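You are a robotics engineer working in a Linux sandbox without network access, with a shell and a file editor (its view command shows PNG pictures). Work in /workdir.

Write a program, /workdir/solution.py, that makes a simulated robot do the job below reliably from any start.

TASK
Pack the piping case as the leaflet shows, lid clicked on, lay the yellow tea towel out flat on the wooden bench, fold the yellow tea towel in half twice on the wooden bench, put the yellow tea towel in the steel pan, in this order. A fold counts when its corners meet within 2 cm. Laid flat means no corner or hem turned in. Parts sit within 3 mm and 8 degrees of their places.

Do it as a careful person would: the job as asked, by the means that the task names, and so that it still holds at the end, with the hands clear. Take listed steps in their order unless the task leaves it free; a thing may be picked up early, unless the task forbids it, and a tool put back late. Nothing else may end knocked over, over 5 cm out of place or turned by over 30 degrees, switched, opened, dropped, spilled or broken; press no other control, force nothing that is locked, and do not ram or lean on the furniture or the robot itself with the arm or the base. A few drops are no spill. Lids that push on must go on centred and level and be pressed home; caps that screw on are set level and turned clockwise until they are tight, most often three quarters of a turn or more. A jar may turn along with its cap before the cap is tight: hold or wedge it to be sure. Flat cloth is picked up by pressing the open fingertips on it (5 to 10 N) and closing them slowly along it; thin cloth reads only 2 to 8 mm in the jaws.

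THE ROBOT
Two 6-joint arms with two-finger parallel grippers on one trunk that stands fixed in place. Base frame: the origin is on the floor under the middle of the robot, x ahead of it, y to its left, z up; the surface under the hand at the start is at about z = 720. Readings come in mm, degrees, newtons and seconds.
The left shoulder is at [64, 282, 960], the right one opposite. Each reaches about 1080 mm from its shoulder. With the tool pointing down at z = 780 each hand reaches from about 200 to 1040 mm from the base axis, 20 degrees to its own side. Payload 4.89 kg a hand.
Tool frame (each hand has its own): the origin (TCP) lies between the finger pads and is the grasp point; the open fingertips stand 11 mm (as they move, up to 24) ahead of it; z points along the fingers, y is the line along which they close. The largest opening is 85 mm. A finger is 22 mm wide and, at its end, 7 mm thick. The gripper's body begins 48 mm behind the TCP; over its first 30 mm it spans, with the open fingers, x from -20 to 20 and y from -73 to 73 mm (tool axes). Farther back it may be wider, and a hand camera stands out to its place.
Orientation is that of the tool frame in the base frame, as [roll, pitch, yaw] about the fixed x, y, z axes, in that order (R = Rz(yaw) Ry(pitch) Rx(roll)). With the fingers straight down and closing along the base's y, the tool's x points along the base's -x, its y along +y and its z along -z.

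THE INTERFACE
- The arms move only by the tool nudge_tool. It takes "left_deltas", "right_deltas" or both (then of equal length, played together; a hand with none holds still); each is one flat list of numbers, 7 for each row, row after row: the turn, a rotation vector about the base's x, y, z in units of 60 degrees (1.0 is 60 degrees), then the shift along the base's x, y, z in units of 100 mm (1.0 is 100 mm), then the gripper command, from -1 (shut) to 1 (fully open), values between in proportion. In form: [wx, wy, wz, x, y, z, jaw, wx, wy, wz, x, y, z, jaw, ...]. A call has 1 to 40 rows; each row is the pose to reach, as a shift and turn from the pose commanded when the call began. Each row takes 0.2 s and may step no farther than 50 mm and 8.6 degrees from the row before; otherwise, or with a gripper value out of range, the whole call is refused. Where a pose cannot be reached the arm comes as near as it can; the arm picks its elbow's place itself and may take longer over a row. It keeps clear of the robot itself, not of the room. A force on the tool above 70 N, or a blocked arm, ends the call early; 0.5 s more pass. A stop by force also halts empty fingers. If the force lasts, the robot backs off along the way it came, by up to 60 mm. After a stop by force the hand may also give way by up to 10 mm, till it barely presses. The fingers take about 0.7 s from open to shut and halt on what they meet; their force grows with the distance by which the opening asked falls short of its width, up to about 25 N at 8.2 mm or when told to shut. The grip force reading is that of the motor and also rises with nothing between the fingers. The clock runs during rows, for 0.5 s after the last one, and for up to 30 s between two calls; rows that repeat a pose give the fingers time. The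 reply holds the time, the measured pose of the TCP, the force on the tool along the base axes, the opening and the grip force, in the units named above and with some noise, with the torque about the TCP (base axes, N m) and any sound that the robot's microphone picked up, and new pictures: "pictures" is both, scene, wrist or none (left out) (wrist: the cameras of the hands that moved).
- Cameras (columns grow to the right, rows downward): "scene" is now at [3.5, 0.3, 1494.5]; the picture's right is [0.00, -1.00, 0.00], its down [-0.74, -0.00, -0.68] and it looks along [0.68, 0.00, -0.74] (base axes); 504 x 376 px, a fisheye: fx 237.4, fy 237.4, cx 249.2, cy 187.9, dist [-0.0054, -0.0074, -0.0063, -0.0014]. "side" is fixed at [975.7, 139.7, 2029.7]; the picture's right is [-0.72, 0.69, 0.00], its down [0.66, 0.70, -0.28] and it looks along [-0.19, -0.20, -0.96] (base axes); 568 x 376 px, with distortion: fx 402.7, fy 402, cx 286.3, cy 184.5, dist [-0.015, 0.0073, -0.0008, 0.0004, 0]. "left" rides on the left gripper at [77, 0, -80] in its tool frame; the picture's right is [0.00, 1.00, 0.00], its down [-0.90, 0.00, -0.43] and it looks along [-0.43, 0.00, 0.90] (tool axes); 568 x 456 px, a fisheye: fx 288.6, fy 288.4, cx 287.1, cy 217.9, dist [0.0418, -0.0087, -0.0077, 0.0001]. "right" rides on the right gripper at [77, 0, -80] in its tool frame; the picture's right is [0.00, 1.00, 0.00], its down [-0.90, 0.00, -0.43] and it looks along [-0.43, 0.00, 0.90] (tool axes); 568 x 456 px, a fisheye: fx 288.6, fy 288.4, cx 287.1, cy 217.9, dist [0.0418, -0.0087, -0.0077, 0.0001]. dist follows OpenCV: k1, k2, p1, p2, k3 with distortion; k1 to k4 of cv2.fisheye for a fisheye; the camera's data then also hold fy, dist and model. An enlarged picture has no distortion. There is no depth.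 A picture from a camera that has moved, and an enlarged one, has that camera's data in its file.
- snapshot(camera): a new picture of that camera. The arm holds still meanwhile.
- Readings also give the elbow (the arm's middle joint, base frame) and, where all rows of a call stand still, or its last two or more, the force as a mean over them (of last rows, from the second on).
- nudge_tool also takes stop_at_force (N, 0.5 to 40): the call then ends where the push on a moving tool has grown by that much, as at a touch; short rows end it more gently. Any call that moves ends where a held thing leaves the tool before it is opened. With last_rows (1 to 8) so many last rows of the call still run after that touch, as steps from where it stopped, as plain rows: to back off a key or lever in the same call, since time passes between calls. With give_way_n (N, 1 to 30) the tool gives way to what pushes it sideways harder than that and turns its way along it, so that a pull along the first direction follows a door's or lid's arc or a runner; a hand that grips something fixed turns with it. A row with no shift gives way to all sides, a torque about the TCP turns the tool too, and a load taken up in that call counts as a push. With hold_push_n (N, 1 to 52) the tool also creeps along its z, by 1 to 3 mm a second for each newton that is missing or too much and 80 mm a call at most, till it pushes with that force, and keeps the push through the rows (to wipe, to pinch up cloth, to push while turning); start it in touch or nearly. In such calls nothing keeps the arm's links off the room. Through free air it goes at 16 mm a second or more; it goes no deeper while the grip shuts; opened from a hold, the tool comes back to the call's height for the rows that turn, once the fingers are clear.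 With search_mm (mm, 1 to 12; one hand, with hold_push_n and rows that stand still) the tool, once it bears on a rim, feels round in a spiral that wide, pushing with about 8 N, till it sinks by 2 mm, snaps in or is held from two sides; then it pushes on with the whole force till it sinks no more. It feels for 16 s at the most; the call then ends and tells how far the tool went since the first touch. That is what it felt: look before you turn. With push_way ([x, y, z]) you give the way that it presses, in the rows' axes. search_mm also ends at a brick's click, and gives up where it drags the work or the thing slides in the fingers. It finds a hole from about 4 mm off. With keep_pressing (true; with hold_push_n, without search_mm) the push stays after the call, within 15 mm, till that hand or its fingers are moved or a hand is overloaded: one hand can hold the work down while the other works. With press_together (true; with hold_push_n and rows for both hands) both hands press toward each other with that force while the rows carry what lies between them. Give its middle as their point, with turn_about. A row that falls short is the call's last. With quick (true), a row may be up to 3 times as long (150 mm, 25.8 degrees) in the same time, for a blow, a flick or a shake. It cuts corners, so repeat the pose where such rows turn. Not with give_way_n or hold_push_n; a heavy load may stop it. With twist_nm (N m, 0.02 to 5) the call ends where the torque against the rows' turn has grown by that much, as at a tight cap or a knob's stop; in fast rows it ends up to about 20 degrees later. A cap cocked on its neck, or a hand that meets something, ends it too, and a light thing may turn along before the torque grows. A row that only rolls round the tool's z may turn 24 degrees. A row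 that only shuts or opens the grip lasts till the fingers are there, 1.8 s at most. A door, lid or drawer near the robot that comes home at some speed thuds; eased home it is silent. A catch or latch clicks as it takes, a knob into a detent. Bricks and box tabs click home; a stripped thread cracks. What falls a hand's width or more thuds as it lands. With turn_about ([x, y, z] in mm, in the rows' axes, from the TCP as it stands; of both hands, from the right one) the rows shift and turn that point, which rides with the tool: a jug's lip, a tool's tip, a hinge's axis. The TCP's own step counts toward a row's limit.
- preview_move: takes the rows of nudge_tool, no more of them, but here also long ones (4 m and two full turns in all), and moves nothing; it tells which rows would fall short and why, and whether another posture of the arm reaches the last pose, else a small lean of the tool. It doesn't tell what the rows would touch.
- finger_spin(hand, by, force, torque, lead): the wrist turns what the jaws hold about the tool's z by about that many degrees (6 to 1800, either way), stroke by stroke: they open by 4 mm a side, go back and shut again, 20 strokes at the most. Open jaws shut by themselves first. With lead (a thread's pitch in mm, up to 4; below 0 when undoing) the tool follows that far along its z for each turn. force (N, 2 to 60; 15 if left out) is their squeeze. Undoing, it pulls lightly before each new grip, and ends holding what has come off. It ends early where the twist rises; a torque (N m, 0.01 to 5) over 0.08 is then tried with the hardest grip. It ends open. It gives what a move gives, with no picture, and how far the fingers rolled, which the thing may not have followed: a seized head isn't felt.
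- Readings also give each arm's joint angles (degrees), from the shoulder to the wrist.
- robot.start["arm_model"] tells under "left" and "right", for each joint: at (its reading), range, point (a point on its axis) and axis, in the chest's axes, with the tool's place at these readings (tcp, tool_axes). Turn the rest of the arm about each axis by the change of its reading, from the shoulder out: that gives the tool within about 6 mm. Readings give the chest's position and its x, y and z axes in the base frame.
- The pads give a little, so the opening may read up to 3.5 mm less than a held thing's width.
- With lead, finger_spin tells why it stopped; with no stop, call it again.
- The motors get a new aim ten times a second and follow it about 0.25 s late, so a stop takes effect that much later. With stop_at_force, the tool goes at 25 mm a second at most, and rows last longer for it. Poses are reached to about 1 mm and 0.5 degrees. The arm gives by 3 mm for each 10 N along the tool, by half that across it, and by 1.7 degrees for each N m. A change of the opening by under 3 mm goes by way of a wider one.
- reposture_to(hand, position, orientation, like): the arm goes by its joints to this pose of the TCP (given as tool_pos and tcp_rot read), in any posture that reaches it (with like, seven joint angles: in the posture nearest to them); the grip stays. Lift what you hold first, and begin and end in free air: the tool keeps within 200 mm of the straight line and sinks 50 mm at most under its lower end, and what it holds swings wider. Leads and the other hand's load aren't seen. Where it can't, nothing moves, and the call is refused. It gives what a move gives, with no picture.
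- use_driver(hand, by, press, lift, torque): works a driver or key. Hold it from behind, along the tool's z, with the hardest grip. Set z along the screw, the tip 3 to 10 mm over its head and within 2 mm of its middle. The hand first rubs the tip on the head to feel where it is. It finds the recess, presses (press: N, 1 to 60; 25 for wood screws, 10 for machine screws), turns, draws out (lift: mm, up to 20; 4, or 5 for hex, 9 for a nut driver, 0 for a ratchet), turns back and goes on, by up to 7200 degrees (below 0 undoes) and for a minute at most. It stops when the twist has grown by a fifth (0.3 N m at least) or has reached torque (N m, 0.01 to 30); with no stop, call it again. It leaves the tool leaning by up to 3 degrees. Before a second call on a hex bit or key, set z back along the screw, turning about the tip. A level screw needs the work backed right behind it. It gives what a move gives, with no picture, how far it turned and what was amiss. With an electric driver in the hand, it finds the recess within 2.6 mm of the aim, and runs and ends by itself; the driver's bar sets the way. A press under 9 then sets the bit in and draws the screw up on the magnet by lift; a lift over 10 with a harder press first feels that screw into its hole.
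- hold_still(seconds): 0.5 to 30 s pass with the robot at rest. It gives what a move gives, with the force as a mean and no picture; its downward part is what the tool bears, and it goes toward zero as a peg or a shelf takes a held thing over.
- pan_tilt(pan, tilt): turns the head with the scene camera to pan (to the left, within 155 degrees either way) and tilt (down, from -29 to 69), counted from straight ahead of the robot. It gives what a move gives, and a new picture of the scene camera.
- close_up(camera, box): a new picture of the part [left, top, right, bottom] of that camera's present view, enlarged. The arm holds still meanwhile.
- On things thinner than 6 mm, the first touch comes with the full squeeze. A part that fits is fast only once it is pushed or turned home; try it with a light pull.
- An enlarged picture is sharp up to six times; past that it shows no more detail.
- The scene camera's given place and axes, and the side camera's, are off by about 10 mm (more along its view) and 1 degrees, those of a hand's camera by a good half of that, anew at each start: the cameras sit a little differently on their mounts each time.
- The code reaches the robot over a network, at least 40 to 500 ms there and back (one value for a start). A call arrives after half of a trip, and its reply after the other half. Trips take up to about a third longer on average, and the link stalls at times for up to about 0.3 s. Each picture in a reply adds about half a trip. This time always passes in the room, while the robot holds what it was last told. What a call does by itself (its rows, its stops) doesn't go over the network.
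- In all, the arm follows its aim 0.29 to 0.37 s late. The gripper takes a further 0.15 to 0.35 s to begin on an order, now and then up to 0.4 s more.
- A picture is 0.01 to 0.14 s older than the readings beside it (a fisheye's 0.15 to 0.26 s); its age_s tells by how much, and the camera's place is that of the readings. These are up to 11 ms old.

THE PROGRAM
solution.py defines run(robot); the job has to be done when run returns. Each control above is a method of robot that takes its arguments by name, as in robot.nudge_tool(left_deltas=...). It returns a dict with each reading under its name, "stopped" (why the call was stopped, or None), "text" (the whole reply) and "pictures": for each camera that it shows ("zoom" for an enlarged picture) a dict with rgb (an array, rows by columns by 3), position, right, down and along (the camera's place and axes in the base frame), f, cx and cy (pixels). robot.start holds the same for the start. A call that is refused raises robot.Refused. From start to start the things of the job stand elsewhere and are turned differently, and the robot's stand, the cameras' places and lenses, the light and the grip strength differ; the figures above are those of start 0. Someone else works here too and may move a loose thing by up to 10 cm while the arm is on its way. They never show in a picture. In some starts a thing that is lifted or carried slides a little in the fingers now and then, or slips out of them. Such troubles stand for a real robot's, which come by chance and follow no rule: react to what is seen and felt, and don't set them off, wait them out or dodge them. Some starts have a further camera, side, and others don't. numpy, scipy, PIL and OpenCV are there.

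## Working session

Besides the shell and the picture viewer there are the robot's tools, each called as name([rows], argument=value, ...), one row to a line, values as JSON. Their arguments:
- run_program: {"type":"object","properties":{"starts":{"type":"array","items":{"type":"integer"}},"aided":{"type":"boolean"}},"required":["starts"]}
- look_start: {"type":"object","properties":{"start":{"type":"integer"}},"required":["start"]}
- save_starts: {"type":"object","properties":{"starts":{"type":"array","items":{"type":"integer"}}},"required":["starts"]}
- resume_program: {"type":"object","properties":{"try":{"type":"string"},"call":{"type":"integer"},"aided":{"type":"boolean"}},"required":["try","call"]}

Start 0 reads:
time: 0.0
left_tool_pos: [595.2, 301.5, 1060.8]
left_tcp_rot: [180.0, 0.0, -180.0]
left_ft_force: [-0.1, -0.4, -0.4]
left_moment: [-0.02, 0.0, 0.03]
left_gripper_width: 85.0
left_finger_force: 0.1
left_joint angles: [-1.7, 6.4, 0.0, 95.3, 101.7, 90.0, -1.7]
left_elbow: [109.3, 412.2, 1382.2]
right_tool_pos: [526.7, -191.9, 987.4]
right_tcp_rot: [180.0, 0.0, -180.0]
right_ft_force: [-0.3, -0.1, 0.5]
right_moment: [0.0, 0.0, -0.04]
right_gripper_width: 84.8
right_finger_force: 0.1
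right_joint angles: [11.1, 5.5, 0.0, 107.5, 113.1, 90.0, 11.1]
right_elbow: [95.0, -403.8, 1385.4]
chest position: [-0.1, 0.0, 960.1]
chest axes: [[1.0, 0.0, 0.0], [0.0, 1.0, 0.0], [0.0, 0.0, 1.0]]
head pan, tilt: [0.2, 47.5]
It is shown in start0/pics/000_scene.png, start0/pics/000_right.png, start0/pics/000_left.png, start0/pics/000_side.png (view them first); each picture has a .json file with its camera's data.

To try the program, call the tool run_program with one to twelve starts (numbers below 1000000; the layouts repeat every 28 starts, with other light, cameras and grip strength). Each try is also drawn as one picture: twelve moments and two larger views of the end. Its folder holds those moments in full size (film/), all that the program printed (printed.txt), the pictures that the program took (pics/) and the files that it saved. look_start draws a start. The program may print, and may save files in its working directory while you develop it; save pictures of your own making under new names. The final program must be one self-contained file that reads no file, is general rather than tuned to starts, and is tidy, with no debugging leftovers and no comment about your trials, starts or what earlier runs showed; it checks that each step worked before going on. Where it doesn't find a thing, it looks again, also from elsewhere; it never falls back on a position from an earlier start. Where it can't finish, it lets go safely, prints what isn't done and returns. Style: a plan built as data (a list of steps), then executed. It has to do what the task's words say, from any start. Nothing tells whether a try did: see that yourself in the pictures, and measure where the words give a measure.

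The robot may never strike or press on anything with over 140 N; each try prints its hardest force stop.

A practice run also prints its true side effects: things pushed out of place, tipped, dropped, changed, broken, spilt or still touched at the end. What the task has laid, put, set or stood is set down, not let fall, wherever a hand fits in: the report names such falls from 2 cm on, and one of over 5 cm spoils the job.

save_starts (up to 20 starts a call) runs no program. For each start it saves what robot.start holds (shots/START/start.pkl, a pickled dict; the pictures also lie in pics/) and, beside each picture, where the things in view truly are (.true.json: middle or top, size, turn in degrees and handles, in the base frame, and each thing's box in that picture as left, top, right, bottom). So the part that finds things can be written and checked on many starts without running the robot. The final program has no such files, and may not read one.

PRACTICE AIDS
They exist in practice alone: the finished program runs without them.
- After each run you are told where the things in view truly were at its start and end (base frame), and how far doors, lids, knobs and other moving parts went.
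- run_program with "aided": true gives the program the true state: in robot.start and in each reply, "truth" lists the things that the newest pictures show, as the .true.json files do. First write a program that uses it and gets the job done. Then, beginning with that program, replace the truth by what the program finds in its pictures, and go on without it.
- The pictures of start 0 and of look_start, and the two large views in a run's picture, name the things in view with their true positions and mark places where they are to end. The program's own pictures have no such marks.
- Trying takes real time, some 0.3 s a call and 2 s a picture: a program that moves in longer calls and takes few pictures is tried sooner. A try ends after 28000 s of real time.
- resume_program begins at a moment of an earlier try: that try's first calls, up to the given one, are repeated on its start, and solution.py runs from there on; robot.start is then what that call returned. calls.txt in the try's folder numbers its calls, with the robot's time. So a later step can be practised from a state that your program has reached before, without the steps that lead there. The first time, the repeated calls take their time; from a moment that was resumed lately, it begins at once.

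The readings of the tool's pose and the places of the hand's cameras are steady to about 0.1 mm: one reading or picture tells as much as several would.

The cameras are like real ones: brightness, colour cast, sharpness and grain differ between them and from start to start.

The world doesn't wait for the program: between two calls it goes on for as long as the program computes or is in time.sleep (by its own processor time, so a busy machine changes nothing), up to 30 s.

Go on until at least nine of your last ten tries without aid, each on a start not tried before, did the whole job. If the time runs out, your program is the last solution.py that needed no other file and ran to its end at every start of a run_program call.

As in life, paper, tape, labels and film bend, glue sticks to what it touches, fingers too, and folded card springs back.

```bash
cd /workdir; ls -laR . | head -60; for f in start0/pics/*.json; do echo $f; cat $f; echo; done; nproc; free -g; python3 -V; pip list 2>/dev/null
```

```text
.:
total 16
drwxr-xr-x  4 agent agent 4096 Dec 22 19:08 .
drwxr-xr-x 22 root  root  4096 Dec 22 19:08 ..
drwxr-xr-x  2 agent agent 4096 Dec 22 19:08 pics
drwxr-xr-x  3 agent agent 4096 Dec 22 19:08 start0

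./pics:
total 8
drwxr-xr-x 2 agent agent 4096 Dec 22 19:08 .
drwxr-xr-x 4 agent agent 4096 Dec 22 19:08 ..

./start0:
total 12
drwxr-xr-x 3 agent agent 4096 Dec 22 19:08 .
drwxr-xr-x 4 agent agent 4096 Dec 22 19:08 ..
drwxr-xr-x 2 agent agent 4096 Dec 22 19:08 pics

./start0/pics:
total 1392
drwxr-xr-x 2 agent agent   4096 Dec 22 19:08 .
drwxr-xr-x 3 agent agent   4096 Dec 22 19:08 ..
-rw-r--r-- 1 agent agent    271 Jan  1  1970 000_left.json
-rw-r--r-- 1 agent agent 359017 Jan  1  1970 000_left.png
-rw-r--r-- 1 agent agent    273 Jan  1  1970 000_right.json
-rw-r--r-- 1 agent agent 376580 Jan  1  1970 000_right.png
-rw-r--r-- 1 agent agent    266 Jan  1  1970 000_scene.json
-rw-r--r-- 1 agent agent 301929 Jan  1  1970 000_scene.png
-rw-r--r-- 1 agent agent    273 Jan  1  1970 000_side.json
-rw-r--r-- 1 agent agent 357694 Jan  1  1970 000_side.png
start0/pics/000_left.json
{"position": [519.0, 301.5, 1139.2], "right": [0.0006, 1.0, -0.001], "down": [0.9028, -0.0001, 0.4301], "along": [0.4301, -0.0011, -0.9028], "f": 288.6, "cx": 287.1, "cy": 217.9, "fy": 288.4, "dist": [0.0418, -0.0087, -0.0077, 0.0001], "model": "fisheye", "age_s": 0.204}
start0/pics/000_right.json
{"position": [449.2, -191.4, 1066.8], "right": [0.0009, 1.0, -0.0005], "down": [0.9029, -0.0006, 0.4298], "along": [0.4298, -0.0008, -0.9029], "f": 288.6, "cx": 287.1, "cy": 217.9, "fy": 288.4, "dist": [0.0418, -0.0087, -0.0077, 0.0001], "model": "fisheye", "age_s": 0.201}
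start0/pics/000_scene.json
{"position": [3.5, 0.3, 1494.5], "right": [0.0035, -1.0, 0.0], "down": [-0.737, -0.0026, -0.6759], "along": [0.6759, 0.0024, -0.737], "f": 237.4, "cx": 249.2, "cy": 187.9, "fy": 237.4, "dist": [-0.0054, -0.0074, -0.0063, -0.0014], "model": "fisheye", "age_s": 0.228}
start0/pics/000_side.json
{"position": [975.7, 139.7, 2029.7], "right": [-0.725, 0.6888, 0.0], "down": [0.6614, 0.6962, -0.2792], "along": [-0.1923, -0.2024, -0.9602], "f": 402.7, "cx": 286.3, "cy": 184.5, "fy": 402.0, "dist": [-0.015, 0.0073, -0.0008, 0.0004, 0], "model": "radial", "age_s": 0.081}
2
               total        used        free      shared  buff/cache   available
Mem:               3           0           3           0           0           3
Swap:              0           0           0
Python 3.13.15
```

View /workdir/start0/pics/000_scene.png

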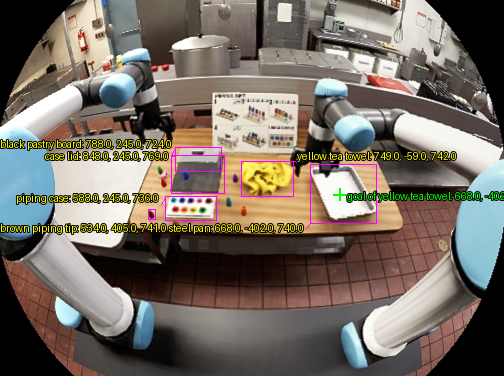

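View /workdir/start0/pics/000_side.png

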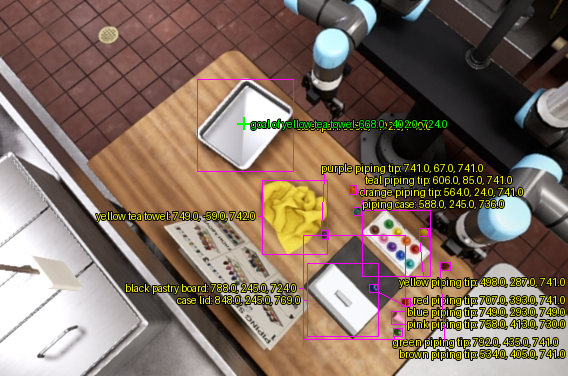

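View /workdir/start0/pics/000_left.png

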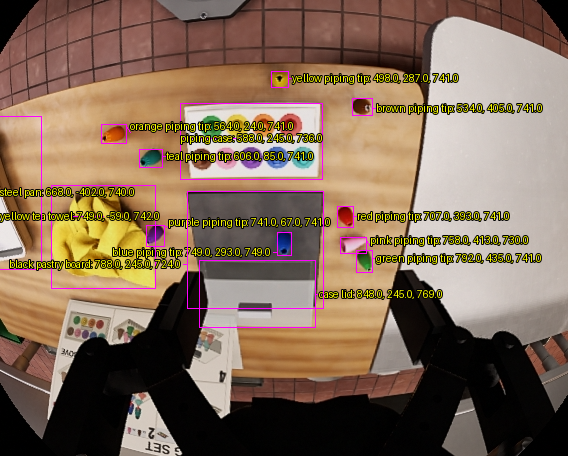

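View /workdir/start0/pics/000_right.png

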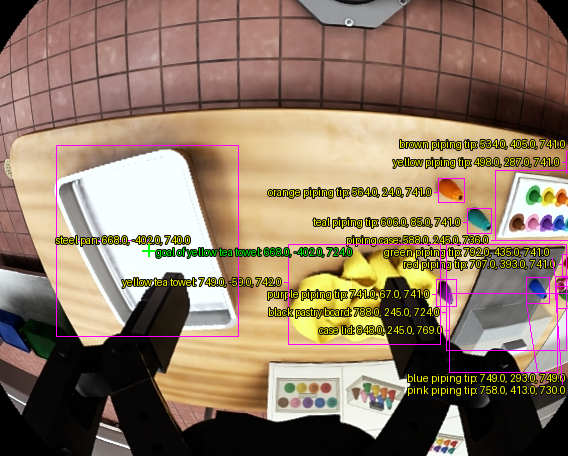

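save_starts(starts=[0,1,2,3,4,5,6,7,8,9,10,11,12,13])

```text
shots/0: start.pkl, pics/000_scene.true.json, pics/000_right.true.json, pics/000_left.true.json, pics/000_side.true.json
shots/1: start.pkl, pics/000_scene.true.json, pics/000_right.true.json, pics/000_left.true.json, pics/000_side.true.json
shots/2: start.pkl, pics/000_scene.true.json, pics/000_right.true.json, pics/000_left.true.json, pics/000_side.true.json
shots/3: start.pkl, pics/000_scene.true.json, pics/000_right.true.json, pics/000_left.true.json, pics/000_side.true.json
shots/4: start.pkl, pics/000_scene.true.json, pics/000_right.true.json, pics/000_left.true.json, pics/000_side.true.json
shots/5: start.pkl, pics/000_scene.true.json, pics/000_right.true.json, pics/000_left.true.json, pics/000_side.true.json
shots/6: start.pkl, pics/000_scene.true.json, pics/000_right.true.json, pics/000_left.true.json, pics/000_side.true.json
shots/7: start.pkl, pics/000_scene.true.json, pics/000_right.true.json, pics/000_left.true.json, pics/000_side.true.json
shots/8: start.pkl, pics/000_scene.true.json, pics/000_right.true.json, pics/000_left.true.json, pics/000_side.true.json
shots/9: start.pkl, pics/000_scene.true.json, pics/000_right.true.json, pics/000_left.true.json, pics/000_side.true.json
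shots/10: start.pkl, pics/000_scene.true.json, pics/000_right.true.json, pics/000_left.true.json, pics/000_side.true.json
shots/11: start.pkl, pics/000_scene.true.json, pics/000_right.true.json, pics/000_left.true.json, pics/000_side.true.json
shots/12: start.pkl, pics/000_scene.true.json, pics/000_right.true.json, pics/000_left.true.json, pics/000_side.true.json
shots/13: start.pkl, pics/000_scene.true.json, pics/000_right.true.json, pics/000_left.true.json, pics/000_side.true.json
```

```bash
cd /workdir; python3 -c "
import numpy, scipy, cv2, PIL; print(numpy.__version__, scipy.__version__, cv2.__version__, PIL.__version__)
import pkgutil; print(sorted(m.name for m in pkgutil.iter_modules() if 'site-packages' in str(m.module_finder)))"; which gcc g++ cc; df -h /workdir; lscpu | head -20
```

```text
2.3.5 1.16.1 4.12.0 12.3.0
['OpenGL', 'PIL', 'absl', 'etils', 'fsspec', 'glfw', 'importlib_resources', 'mujoco', 'numpy', 'scipy', 'typing_extensions', 'zipp']
Filesystem      Size  Used Avail Use% Mounted on
/dev/vda        252G  1.4G   80G   2% /which: no gcc in (/usr/local/sbin:/usr/local/bin:/usr/sbin:/usr/bin:/sbin:/bin)
which: no g++ in (/usr/local/sbin:/usr/local/bin:/usr/sbin:/usr/bin:/sbin:/bin)
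which: no cc in (/usr/local/sbin:/usr/local/bin:/usr/sbin:/usr/bin:/sbin:/bin)
bash: lscpu: command not found
```

```bash
cd /workdir; ls shots/0 shots/0/pics; cat shots/0/pics/000_side.true.json; echo; python3 -c "
import pickle
d=pickle.load(open('shots/0/start.pkl','rb'))
for k,v in d.items():
    if k=='pictures':
        for kk,vv in v.items(): print(kk,{a:(b.shape if hasattr(b,'shape') else b) for a,b in vv.items()})
    else: print(k,':',v)
"
```

```text
shots/0:
pics
start.pkl

shots/0/pics:
000_left.json
000_left.png
000_left.true.json
000_right.json
000_right.png
000_right.true.json
000_scene.json
000_scene.png
000_scene.true.json
000_side.json
000_side.png
000_side.true.json
{"time_s": 0.0, "things": [{"name": "piping case", "centre": [588.0, 245.0, 736.0], "size": [200.0, 112.0, 32.0], "yaw": -90.0, "tilt": 0, "foot_top_z": [720.0, 752.0], "box": [362, 210, 430, 276]}, {"name": "red piping tip", "centre": [707.0, 393.0, 741.0], "size": [24.0, 24.0, 43.0], "yaw": -164.0, "tilt": 0, "foot_top_z": [720.0, 763.0], "box": [401, 298, 410, 306]}, {"name": "orange piping tip", "centre": [564.0, 24.0, 741.0], "size": [24.0, 24.0, 43.0], "yaw": -38.0, "tilt": 0, "foot_top_z": [720.0, 763.0], "box": [349, 185, 356, 194]}, {"name": "yellow piping tip", "centre": [498.0, 287.0, 741.0], "size": [24.0, 24.0, 43.0], "yaw": 143.0, "tilt": 0, "foot_top_z": [720.0, 763.0], "box": [419, 228, 428, 236]}, {"name": "green piping tip", "centre": [792.0, 435.0, 741.0], "size": [24.0, 24.0, 43.0], "yaw": -49.0, "tilt": 0, "foot_top_z": [720.0, 763.0], "box": [393, 328, 402, 336]}, {"name": "teal piping tip", "centre": [606.0, 85.0, 741.0], "size": [24.0, 24.0, 43.0], "yaw": -19.0, "tilt": 0, "foot_top_z": [720.0, 763.0], "box": [353, 207, 361, 215]}, {"name": "blue piping tip", "centre":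 [749.0, 293.0, 749.0], "size": [24.0, 24.0, 43.0], "yaw": 7.0, "tilt": 0, "foot_top_z": [728.0, 771.0], "box": [369, 284, 378, 292]}, {"name": "purple piping tip", "centre": [741.0, 67.0, 741.0], "size": [24.0, 24.0, 43.0], "yaw": 118.0, "tilt": 0, "foot_top_z": [720.0, 763.0], "box": [321, 230, 328, 239]}, {"name": "pink piping tip", "centre": [758.0, 413.0, 730.0], "size": [24.0, 24.0, 43.0], "yaw": -162.0, "tilt": 105, "foot_top_z": [708.0, 751.0], "box": [391, 311, 405, 324]}, {"name": "brown piping tip", "centre": [534.0, 405.0, 741.0], "size": [24.0, 24.0, 43.0], "yaw": 171.0, "tilt": 0, "foot_top_z": [720.0, 763.0], "box": [440, 262, 450, 270]}, {"name": "case lid", "centre": [848.0, 245.0, 769.0], "size": [194.0, 106.0, 83.0], "yaw": -90.0, "tilt": 0, "foot_top_z": [728.0, 811.0], "box": [307, 263, 378, 336]}, {"name": "yellow tea towel", "centre": [749.0, -59.0, 742.0], "corners": [[664.0, -95.0, 721.0], [782.0, -186.0, 752.0], [873.0, 30.0, 721.0], [689.0, 22.0, 767.0]], "top_z": 788.0, "own_corners": [[742.0, -10.0, 721.0], [664.0, -95.0, 721.0], [774.0, -170.0, 721.0], [873.0, 30.0, 721.0]], "lies_open": 0.29, "box": [262, 180, 327, 254]}, {"name": "wooden bench", "top": [821.0, -90.0, 720.0], "size": [1180.0, 675.0], "yaw": 90.0}, {"name": "towel pan", "top": [668.0, -402.0, 724.0], "size": [209.0, 269.0], "yaw": -80.0}, {"name": "steel pan", "centre": [668.0, -402.0, 740.0], "size": [215.0, 275.0, 40.0], "yaw": -80.0, "tilt": 0, "foot_top_z": [720.0, 760.0], "box": [197, 79, 293, 171]}, {"name": "black pastry board", "centre": [788.0, 245.0, 724.0], "size": [220.0, 240.0, 8.0], "yaw": -90.0, "tilt": 0, "foot_top_z": [720.0, 728.0], "box": [303, 235, 405, 339]}]}
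stopped : None
text : time: 0.0
left_tool_pos: [595.2, 301.5, 1060.8]
left_tcp_rot: [180.0, 0.0, -180.0]
left_ft_force: [-0.1, -0.4, -0.4]
left_moment: [-0.02, 0.0, 0.03]
left_gripper_width: 85.0
left_finger_force: 0.1
left_joint angles: [-1.7, 6.4, 0.0, 95.3, 101.7, 90.0, -1.7]
left_elbow: [109.3, 412.2, 1382.2]
right_tool_pos: [526.7, -191.9, 987.4]
right_tcp_rot: [180.0, 0.0, -180.0]
right_ft_force: [-0.3, -0.1, 0.5]
right_moment: [0.0, 0.0, -0.04]
right_gripper_width: 84.8
right_finger_force: 0.1
right_joint angles: [11.1, 5.5, 0.0, 107.5, 113.1, 90.0, 11.1]
right_elbow: [95.0, -403.8, 1385.4]
chest position: [-0.1, 0.0, 960.1]
chest axes: [[1.0, 0.0, 0.0], [0.0, 1.0, 0.0], [0.0, 0.0, 1.0]]
head pan, tilt: [0.2, 47.5]
time : 0.0
left_tool_pos : [595.2, 301.5, 1060.8]
left_tcp_rot : [180.0, 0.0, -180.0]
left_ft_force : [-0.1, -0.4, -0.4]
left_moment : [-0.02, 0.0, 0.03]
left_gripper_width : 85.0
left_finger_force : 0.1
left_joint angles : [-1.7, 6.4, 0.0, 95.3, 101.7, 90.0, -1.7]
left_elbow : [109.3, 412.2, 1382.2]
right_tool_pos : [526.7, -191.9, 987.4]
right_tcp_rot : [180.0, 0.0, -180.0]
right_ft_force : [-0.3, -0.1, 0.5]
right_moment : [0.0, 0.0, -0.04]
right_gripper_width : 84.8
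right_finger_force : 0.1
right_joint angles : [11.1, 5.5, 0.0, 107.5, 113.1, 90.0, 11.1]
right_elbow : [95.0, -403.8, 1385.4]
chest position : [-0.1, 0.0, 960.1]
chest axes : [[1.0, 0.0, 0.0], [0.0, 1.0, 0.0], [0.0, 0.0, 1.0]]
head pan, tilt : [0.2, 47.5]
scene {'position': (3,), 'right': (3,), 'down': (3,), 'along': (3,), 'f': 237.4, 'cx': 249.2, 'cy': 187.9, 'fy': 237.4, 'dist': (4,), 'model': 'fisheye', 'age_s': 0.228, 'rgb': (376, 504, 3)}
right {'position': (3,), 'right': (3,), 'down': (3,), 'along': (3,), 'f': 288.6, 'cx': 287.1, 'cy': 217.9, 'fy': 288.4, 'dist': (4,), 'model': 'fisheye', 'age_s': 0.201, 'rgb': (456, 568, 3)}
left {'position': (3,), 'right': (3,), 'down': (3,), 'along': (3,), 'f': 288.6, 'cx': 287.1, 'cy': 217.9, 'fy': 288.4, 'dist': (4,), 'model': 'fisheye', 'age_s': 0.204, 'rgb': (456, 568, 3)}
side {'position': (3,), 'right': (3,), 'down': (3,), 'along': (3,), 'f': 402.7, 'cx': 286.3, 'cy': 184.5, 'fy': 402.0, 'dist': (5,), 'model': 'radial', 'age_s': 0.081, 'rgb': (376, 568, 3)}
arm_model : {'left': {'at': [-1.68, 6.42, 0.0, 95.28, 101.72, 89.98, -1.66], 'range': [[-170.0, 170.0], [-95.0, 112.0], [0.0, 0.0], [2.0, 164.0], [-66.0, 273.0], [-170.0, 170.0], [-175.0, 175.0]], 'point': [[60.0, 420.0, 0.0], [64.0, 282.1, 0.0], [64.0, 282.1, 0.0], [107.7, 414.4, 422.3], [491.4, 425.6, 342.8], [495.1, 298.7, 342.8], [595.1, 301.6, 242.8]], 'axis': [[0.0, 0.0, -1.0], [-0.0293, 0.9996, 0.0], [0.0, 0.0, 0.0], [-0.0293, 0.9996, 0.0], [0.0293, -0.9996, 0.0], [0.9996, 0.0293, 0.0003], [-0.0003, 0.0003, 1.0]], 'slides': [False, False, False, False, False, False, False], 'tcp': [595.1, 301.5, 100.8], 'tool_axes': [[-1.0, -0.0002, -0.0003], [-0.0002, 1.0, -0.0003], [0.0003, -0.0003, -1.0]]}, 'right': {'at': [11.07, 5.53, 0.0, 107.52, 113.05, 90.0, 11.07], 'range':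 [[-170.0, 170.0], [-95.0, 112.0], [0.0, 0.0], [2.0, 164.0], [-66.0, 273.0], [-170.0, 170.0], [-175.0, 175.0]], 'point': [[60.0, -420.0, 0.0], [33.5, -284.6, 0.0], [33.5, -284.6, 0.0], [98.9, -405.3, 423.0], [452.9, -336.0, 269.5], [428.5, -211.4, 269.5], [526.6, -192.2, 169.5]], 'axis': [[0.0, 0.0, 1.0], [-0.1921, 0.9814, 0.0], [0.0, 0.0, 0.0], [-0.1921, 0.9814, 0.0], [0.1921, -0.9814, 0.0], [-0.9814, -0.1921, 0.0001], [-0.0001, 0.0, -1.0]], 'slides': [False, False, False, False, False, False, False], 'tcp': [526.6, -192.1, 27.4], 'tool_axes': [[-1.0, 0.0, 0.0001], [0.0, 1.0, 0.0], [-0.0001, 0.0, -1.0]]}}
```

save_starts(starts=[14,15,16,17,18,19,20,21,22,23,24,25,26,27])

```text
shots/14: start.pkl, pics/000_scene.true.json, pics/000_right.true.json, pics/000_left.true.json, pics/000_side.true.json
shots/15: start.pkl, pics/000_scene.true.json, pics/000_right.true.json, pics/000_left.true.json, pics/000_side.true.json
shots/16: start.pkl, pics/000_scene.true.json, pics/000_right.true.json, pics/000_left.true.json, pics/000_side.true.json
shots/17: start.pkl, pics/000_scene.true.json, pics/000_right.true.json, pics/000_left.true.json, pics/000_side.true.json
shots/18: start.pkl, pics/000_scene.true.json, pics/000_right.true.json, pics/000_left.true.json, pics/000_side.true.json
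shots/19: start.pkl, pics/000_scene.true.json, pics/000_right.true.json, pics/000_left.true.json, pics/000_side.true.json
shots/20: start.pkl, pics/000_scene.true.json, pics/000_right.true.json, pics/000_left.true.json, pics/000_side.true.json
shots/21: start.pkl, pics/000_scene.true.json, pics/000_right.true.json, pics/000_left.true.json, pics/000_side.true.json
shots/22: start.pkl, pics/000_scene.true.json, pics/000_right.true.json, pics/000_left.true.json, pics/000_side.true.json
shots/23: start.pkl, pics/000_scene.true.json, pics/000_right.true.json, pics/000_left.true.json, pics/000_side.true.json
shots/24: start.pkl, pics/000_scene.true.json, pics/000_right.true.json, pics/000_left.true.json, pics/000_side.true.json
shots/25: start.pkl, pics/000_scene.true.json, pics/000_right.true.json, pics/000_left.true.json, pics/000_side.true.json
shots/26: start.pkl, pics/000_scene.true.json, pics/000_right.true.json, pics/000_left.true.json, pics/000_side.true.json
shots/27: start.pkl, pics/000_scene.true.json, pics/000_right.true.json, pics/000_left.true.json, pics/000_side.true.json
```

```bash
cd /workdir; mkdir -p dev view; cat > dev/lay.py <<'E'
import json,glob,pickle
for s in range(28):
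    T={}
    for f in glob.glob(f'shots/{s}/pics/*.true.json'):
        for t in json.load(open(f))['things']: T[t['name']]=t
    d=pickle.load(open(f'shots/{s}/start.pkl','rb'))
    print('==',s,list(d['pictures']),d['left_tool_pos'],d['right_tool_pos'],d['chest position'],d['head pan, tilt'])
    o=[]
    for n,t in T.items():
        if 'piping tip' in n: o.append(f"{n.split()[0]}{[int(x) for x in t['centre']]}"+('L' if t['tilt']>10 else ''))
        elif 'towel'==n[-5:]: print('  ',n,t['centre'],t['lies_open'],t['top_z'])
        elif n!='towel pan': print('  ',n,t.get('centre',t.get('top')),t.get('size'),t.get('yaw'))
    print('  ',' '.join(o))
E
python3 dev/lay.py | head -130
```

```text
== 0 ['scene', 'right', 'left', 'side'] [595.2, 301.5, 1060.8] [526.7, -191.9, 987.4] [-0.1, 0.0, 960.1] [0.2, 47.5]
   piping case [588.0, 245.0, 736.0] [200.0, 112.0, 32.0] -90.0
   case lid [848.0, 245.0, 769.0] [194.0, 106.0, 83.0] -90.0
   yellow tea towel [749.0, -59.0, 742.0] 0.29 788.0
   wooden bench [821.0, -90.0, 720.0] [1180.0, 675.0] 90.0
   steel pan [668.0, -402.0, 740.0] [215.0, 275.0, 40.0] -80.0
   black pastry board [788.0, 245.0, 724.0] [220.0, 240.0, 8.0] -90.0
   red[707, 393, 741] orange[564, 24, 741] yellow[498, 287, 741] green[792, 435, 741] teal[606, 85, 741] blue[749, 293, 749] purple[741, 67, 741] pink[758, 413, 730]L brown[534, 405, 741]
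== 1 ['scene', 'right', 'left', 'side'] [588.3, 299.3, 993.2] [636.9, -184.4, 1079.0] [0.0, 0.0, 960.1] [-1.6, 44.9]
   piping case [688.0, 295.0, 736.0] [200.0, 112.0, 32.0] -90.0
   case lid [945.0, 299.0, 769.0] [194.0, 106.0, 83.0] -91.0
   yellow tea towel [789.0, -35.0, 743.0] 0.29 788.0
   wooden bench [921.0, -40.0, 720.0] [1180.0, 675.0] 90.0
   black pastry board [885.0, 300.0, 724.0] [220.0, 240.0, 8.0] -91.0
   red[744, 501, 741] orange[851, 262, 749] yellow[591, 269, 741] green[617, 426, 741] teal[841, 463, 730]L blue[837, 87, 741] purple[793, 253, 749] pink[874, 479, 741] brown[918, 135, 741]
== 2 ['scene', 'right', 'left', 'side'] [644.3, 56.4, 990.1] [503.5, -438.6, 1056.4] [0.0, -0.2, 960.0] [-18.3, 50.4]
   piping case [558.0, -117.0, 736.0] [200.0, 112.0, 32.0] 93.0
   case lid [848.0, -55.0, 769.0] [194.0, 106.0, 83.0] -90.0
   yellow tea towel [772.0, -401.0, 743.0] 0.28 794.0
   wooden bench [821.0, -390.0, 720.0] [1180.0, 675.0] 90.0
   black pastry board [788.0, -55.0, 724.0] [220.0, 240.0, 8.0] -90.0
   red[678, 120, 741] orange[669, 28, 749] yellow[745, -5, 749] green[653, -152, 741] teal[533, 101, 741] blue[807, -208, 741] purple[723, -89, 749] pink[744, 111, 730]L brown[650, -267, 741]
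== 3 ['scene', 'right', 'left', 'side'] [589.2, 301.1, 1055.1] [662.9, -162.5, 979.0] [-0.0, 0.1, 959.9] [13.2, 59.9]
   piping case [624.0, 390.0, 736.0] [200.0, 112.0, 32.0] 94.0
   case lid [898.0, 295.0, 769.0] [194.0, 106.0, 83.0] -90.0
   yellow tea towel [777.0, -94.0, 740.0] 0.26 783.0
   wooden bench [871.0, -40.0, 720.0] [1180.0, 675.0] 90.0
   steel pan [688.0, -322.0, 740.0] [215.0, 275.0, 40.0] -85.0
   black pastry board [838.0, 295.0, 724.0] [220.0, 240.0, 8.0] -90.0
   red[603, 199, 741] orange[1030, 300, 741] yellow[846, 155, 741] green[695, 251, 741] teal[879, 86, 741] blue[766, 318, 749] purple[650, 240, 741] pink[690, 121, 741] brown[872, 487, 741]
== 4 ['scene', 'right', 'left', 'side'] [527.9, 188.0, 1073.3] [667.2, -344.5, 1039.3] [0.1, -0.0, 960.0] [-15.0, 57.9]
   piping case [646.0, 86.0, 736.0] [200.0, 112.0, 32.0] -90.0
   case lid [907.0, 203.0, 769.0] [194.0, 106.0, 83.0] 84.0
   yellow tea towel [727.0, -215.0, 743.0] 0.27 784.0
   wooden bench [871.0, -190.0, 720.0] [1180.0, 675.0] 90.0
   steel pan [809.0, -516.0, 740.0] [215.0, 275.0, 40.0] -107.0
   red[782, 313, 730]L orange[551, 174, 741] yellow[740, -34, 741] green[922, 46, 749] teal[861, -31, 730]L blue[711, 303, 741] purple[618, 289, 741] pink[790, 41, 749] brown[911, 354, 741]
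== 5 ['scene', 'right', 'left', 'side'] [563.5, 281.2, 1046.3] [658.8, -136.9, 989.1] [-0.0, -0.0, 960.0] [-16.7, 61.7]
   piping case [637.0, 350.0, 736.0] [200.0, 112.0, 32.0] -85.0
   case lid [898.0, 295.0, 769.0] [194.0, 106.0, 83.0] -90.0
   yellow tea towel [711.0, 2.0, 740.0] 0.24 792.0
   wooden bench [871.0, -40.0, 720.0] [1180.0, 675.0] 90.0
   steel pan [854.0, -369.0, 740.0] [215.0, 275.0, 40.0] -86.0
   black pastry board [838.0, 295.0, 724.0] [220.0, 240.0, 8.0] -90.0
   red[642, 137, 741] orange[877, 481, 741] yellow[777, 237, 749] green[801, 378, 749] teal[753, 464, 741] blue[696, 120, 741] purple[772, 88, 741] pink[781, 131, 730]L brown[736, 316, 749]
== 6 ['scene', 'right', 'left', 'side'] [626.3, 306.2, 1001.6] [697.5, -239.0, 1009.7] [0.1, 0.1, 960.0] [-8.8, 46.8]
   piping case [459.0, 289.0, 736.0] [200.0, 112.0, 32.0] 86.0
   case lid [748.0, 245.0, 769.0] [194.0, 106.0, 83.0] -90.0
   yellow tea towel [651.0, -100.0, 741.0] 0.34 793.0
   wooden bench [721.0, -90.0, 720.0] [1180.0, 675.0] 90.0
   black pastry board [688.0, 245.0, 724.0] [220.0, 240.0, 8.0] -90.0
   steel pan [702.0, -443.0, 740.0] [215.0, 275.0, 40.0] -68.0
   red[659, 308, 749] orange[519, 162, 730]L yellow[634, 214, 749] green[576, 235, 749] teal[727, 91, 741] blue[453, 39, 741] purple[581, 354, 749] pink[885, 281, 741] brown[542, 26, 741]
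== 7 ['scene', 'right', 'left', 'side'] [548.3, 340.6, 1071.8] [635.6, -188.4, 1042.1] [0.1, -0.1, 960.1] [-1.0, 55.9]
   piping case [384.0, 94.0, 736.0] [200.0, 112.0, 32.0] -45.0
   case lid [544.0, 294.0, 769.0] [194.0, 106.0, 83.0] 128.0
   yellow tea towel [695.0, -73.0, 743.0] 0.24 796.0
   wooden bench [785.0, 22.0, 720.0] [1180.0, 675.0] 135.0
   black pastry board [525.0, 235.0, 724.0] [220.0, 240.0, 8.0] -45.0
   piping case leaflet [855.0, 242.0, 853.0] [420.0, 193.0, 265.0] -45.0
   red[550, 46, 741] orange[549, -49, 741] yellow[784, 122, 741] green[614, 383, 741] teal[316, 29, 741] blue[525, 114, 749] purple[309, 240, 741] pink[448, 151, 749] brown[355, 358, 741]
== 8 ['scene', 'right', 'left', 'side'] [662.7, 368.7, 999.0] [541.7, -144.2, 1075.7] [-0.1, 0.0, 959.8] [-17.6, 45.8]
   piping case [675.0, 254.0, 736.0] [200.0, 112.0, 32.0] -85.0
   case lid [948.0, 245.0, 769.0] [194.0, 106.0, 83.0] -90.0
   yellow tea towel [778.0, -140.0, 741.0] 0.26 786.0
   wooden bench [920.0, -90.0, 720.0] [1180.0, 675.0] 90.0
   black pastry board [888.0, 245.0, 724.0] [220.0, 240.0, 8.0] -90.0
   red[1099, 259, 741] orange[907, 387, 741] yellow[837, 293, 749] green[736, 73, 741] teal[740, 442, 741] blue[865, 83, 741] purple[810, 141, 749] pink[831, 428, 741] brown[790, 348, 749]
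== 9 ['scene', 'right', 'left', 'side'] [368.9, 482.3, 1016.3] [469.9, 66.4, 1050.4] [-0.1, 0.1, 960.1] [8.7, 53.0]
   piping case [363.0, 556.0, 736.0] [200.0, 112.0, 32.0] -93.0
   case lid [648.0, 545.0, 769.0] [194.0, 106.0, 83.0] -90.0
   yellow tea towel [542.0, 222.0, 742.0] 0.29 787.0
   wooden bench [620.0, 210.0, 720.0] [1180.0, 675.0] 90.0
   black pastry board [588.0, 545.0, 724.0] [220.0, 240.0, 8.0] -90.0
   steel pan [494.0, -127.0, 740.0] [215.0, 275.0, 40.0] -61.0
   red[489, 695, 741] orange[585, 731, 741] yellow[558, 627, 749] green[507, 644, 749] teal[415, 344, 741] blue[743, 613, 741] purple[485, 384, 741] pink[560, 580, 749] brown[646, 321, 741]
== 10 ['scene', 'right', 'left', 'side'] [672.0, 352.2, 993.1] [515.3, -220.1, 1043.3] [-0.1, 0.1, 960.0] [1.2, 54.3]
   piping case [624.0, 242.0, 736.0] [200.0, 112.0, 32.0] -91.0
   case lid [898.0, 245.0, 769.0] [194.0, 106.0, 83.0] -90.0
   yellow tea towel [711.0, -113.0, 743.0] 0.29 791.0
   wooden bench [871.0, -90.0, 720.0] [1180.0, 675.0] 90.0
   black pastry board [838.0, 245.0, 724.0] [220.0, 240.0, 8.0] -90.0
   red[668, 420, 741] orange[772, 263, 749] yellow[876, 24, 741] green[741, 139, 749] teal[769, 414, 730]L blue[743, 436, 741] purple[1009, 290, 741] pink[744, 89, 741] brown[943, 67, 741]
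== 11 ['scene', 'right', 'left', 'side'] [656.3, 299.7, 1014.2] [640.5, -189.9, 1036.5] [-0.1, 0.3, 960.0] [-22.2, 33.1]
   piping case [513.0, 188.0, 736.0] [200.0, 112.0, 32.0] -97.0
   case lid [798.0, 195.0, 769.0] [194.0, 106.0, 83.0] -90.0
   yellow tea towel [736.0, -108.0, 743.0] 0.29 788.0
   wooden bench [771.0, -140.0, 720.0] [1180.0, 675.0] 90.0
   black pastry board [738.0, 195.0, 724.0] [220.0, 240.0, 8.0] -90.0
   steel pan [754.0, -489.0, 740.0] [215.0, 275.0, 40.0] -67.0
   red[672, -23, 741] orange[731, -5, 741] yellow[619, 376, 741] green[717, 343, 741] blue[690, 214, 749] purple[597, 18, 741] pink[535, 347, 741] brown[636, 133, 749]
== 12 ['scene', 'right', 'left', 'side'] [501.8, 372.6, 1053.0] [554.5, -82.0, 1049.4] [0.0, -0.1, 960.0] [-4.7, 46.6]
   piping case [611.0, 387.0, 736.0] [200.0, 112.0, 32.0] 106.0
   case lid [918.0, 284.0, 769.0] [194.0, 106.0, 83.0] -88.0
   yellow tea towel [820.0, -58.0, 740.0] 0.26 788.0
   wooden bench [871.0, -40.0, 720.0] [1180.0, 675.0] 90.0
   steel pan [747.0, -322.0, 740.0] [215.0, 275.0, 40.0] -72.0
   red[822, 281, 749] orange[609, 186, 741] yellow[741, 386, 749] green[795, 401, 749] teal[747, 469, 741] blue[888, 453, 741] purple[741, 74, 741] pink[781, 123, 730]L brown[697, 84, 741]
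== 13 ['scene', 'right', 'left', 'side'] [571.4, 179.9, 1042.7] [563.3, -251.3, 1061.2] [0.3, -0.0, 959.8] [2.5, 50.3]
   piping case [552.0, 223.0, 736.0] [200.0, 112.0, 32.0] -90.0
   case lid [848.0, 195.0, 769.0] [194.0, 106.0, 83.0] -90.0
   yellow tea towel [781.0, -98.0, 744.0] 0.25 788.0
   wooden bench [820.0, -140.0, 720.0] [1180.0, 675.0] 90.0
   black pastry board [788.0, 195.0, 724.0] [220.0, 240.0, 8.0] -90.0
   red[757, 361, 741] orange[826, 347, 741] yellow[762, 127, 749] green[697, -25, 741] teal[679, 133, 749] blue[736, 350, 730]L purple[693, 369, 741] pink[827, 39, 741] brown[694, 210, 749]
== 14 ['scene', 'right', 'left', 'side'] [567.7, 297.4, 1043.3] [646.7, -162.1, 971.3] [-0.1, 0.0, 959.9] [-5.2, 45.3]
   piping case [590.0, 357.0, 736.0] [200.0, 112.0, 32.0] -88.0
   case lid [898.0, 295.0, 769.0] [194.0, 106.0, 83.0] -90.0
   yellow tea towel [735.0, -45.0, 741.0] 0.32 791.0
   wooden bench [871.0, -40.0, 720.0] [1180.0, 675.0] 90.0
   steel pan [727.0, -358.0, 740.0] [215.0, 275.0, 40.0] -58.0
   black pastry board [838.0, 295.0, 724.0] [220.0, 240.0, 8.0] -90.0
   red[804, 390, 749] orange[690, 250, 741] yellow[818, 462, 741] green[765, 93, 741] teal[622, 219, 741] blue[719, 354, 749] purple[908, 82, 741] pink[878, 496, 741] brown[668, 94, 741]
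== 15 ['scene', 'right', 'left', 'side'] [537.2, 349.6, 1056.5] [534.4, -169.0, 1077.1] [-0.1, 0.1, 960.0] [-6.2, 52.4]
   piping case [588.0, 345.0, 736.0] [200.0, 112.0, 32.0] -90.0
   case lid [849.0, 425.0, 769.0] [194.0, 106.0, 83.0] 104.0
   yellow tea towel [745.0, 63.0, 744.0] 0.26 791.0
   wooden bench [821.0, 10.0, 720.0] [1180.0, 675.0] 90.0
   black pastry board [788.0, 345.0, 724.0] [220.0, 240.0, 8.0] -90.0
   steel pan [751.0, -329.0, 740.0] [215.0, 275.0, 40.0] -94.0
   red[644, 565, 741] orange[575, 172, 741] yellow[650, 150, 741] teal[696, 477, 741] blue[577, 495, 741] purple[692, 400, 749] pink[884, 287, 749] brown[742, 528, 741]
== 16 ['scene', 'right', 'left', 'side'] [601.5, 279.9, 1034.1] [665.6, -212.6, 1010.9] [0.2, 0.0, 959.9] [10.3, 54.8]
   piping case [688.0, 295.0, 736.0] [200.0, 112.0, 32.0] -90.0
   case lid [937.0, 201.0, 769.0] [194.0, 106.0, 83.0] 83.0
   yellow tea towel [772.0, -20.0, 742.0] 0.28 783.0
   wooden bench [920.0, -40.0, 720.0] [1180.0, 675.0] 90.0
   steel pan [874.0, -394.0, 740.0] [215.0, 275.0, 40.0] -115.0
   black pastry board [888.0, 295.0, 724.0] [220.0, 240.0, 8.0] -90.0
   red[985, 371, 749] orange[831, 499, 741] yellow[779, 382, 749] green[797, 107, 741] teal[898, 478, 741] blue[620, 137, 741] purple[777, 443, 741] pink[725, 447, 741] brown[920, 371, 749]
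== 17 ['scene', 'right', 'left', 'side'] [650.9, 363.2, 974.3] [638.8, -167.3, 971.3] [-0.1, 0.1, 960.1] [0.3, 30.0]Exception ignored on flushing sys.stdout:
BrokenPipeError: [Errno 32] Broken pipe
```

```bash
cd /workdir; cat > dev/mont.py <<'E'
import sys,cv2,numpy as np
def mont(ims,cols,labels=None,size=None):
    if size is None: size=(max(i.shape[1] for i in ims),max(i.shape[0] for i in ims))
    out=[]
    for k,i in enumerate(ims):
        if i.ndim==2: i=cv2.cvtColor(i,cv2.COLOR_GRAY2BGR)
        s=min(size[0]/i.shape[1],size[1]/i.shape[0])
        if s!=1: i=cv2.resize(i,None,fx=s,fy=s,interpolation=cv2.INTER_AREA if s<1 else cv2.INTER_CUBIC)
        c=np.zeros((size[1],size[0],3),np.uint8); i=i[:size[1],:size[0]]; c[:i.shape[0],:i.shape[1]]=i
        if labels:
            cv2.putText(c,str(labels[k]),(3,14),0,0.5,(0,0,0),3);cv2.putText(c,str(labels[k]),(3,14),0,0.5,(255,255,255),1)
        out.append(c)
    while len(out)%cols: out.append(np.zeros_like(out[0]))
    return np.vstack([np.hstack(out[r:r+cols]) for r in range(0,len(out),cols)])
if __name__=='__main__':
    o,cols,w,h=sys.argv[1],int(sys.argv[2]),int(sys.argv[3]),int(sys.argv[4]); fs=sys.argv[5:]
    cv2.imwrite(o,mont([cv2.imread(f) for f in fs],cols,[f.split('/')[-1][:-4] for f in fs],(w,h)))
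E
python3 - <<'E'
import sys;sys.path.insert(0,'dev')
from mont import *
ims=[cv2.imread(f'shots/{s}/pics/000_scene.png')[70:250,90:420] for s in range(28)]
cv2.imwrite('view/a.png',mont(ims,4,list(range(28)),(462,252)))
E
```

```text
(no output)
```

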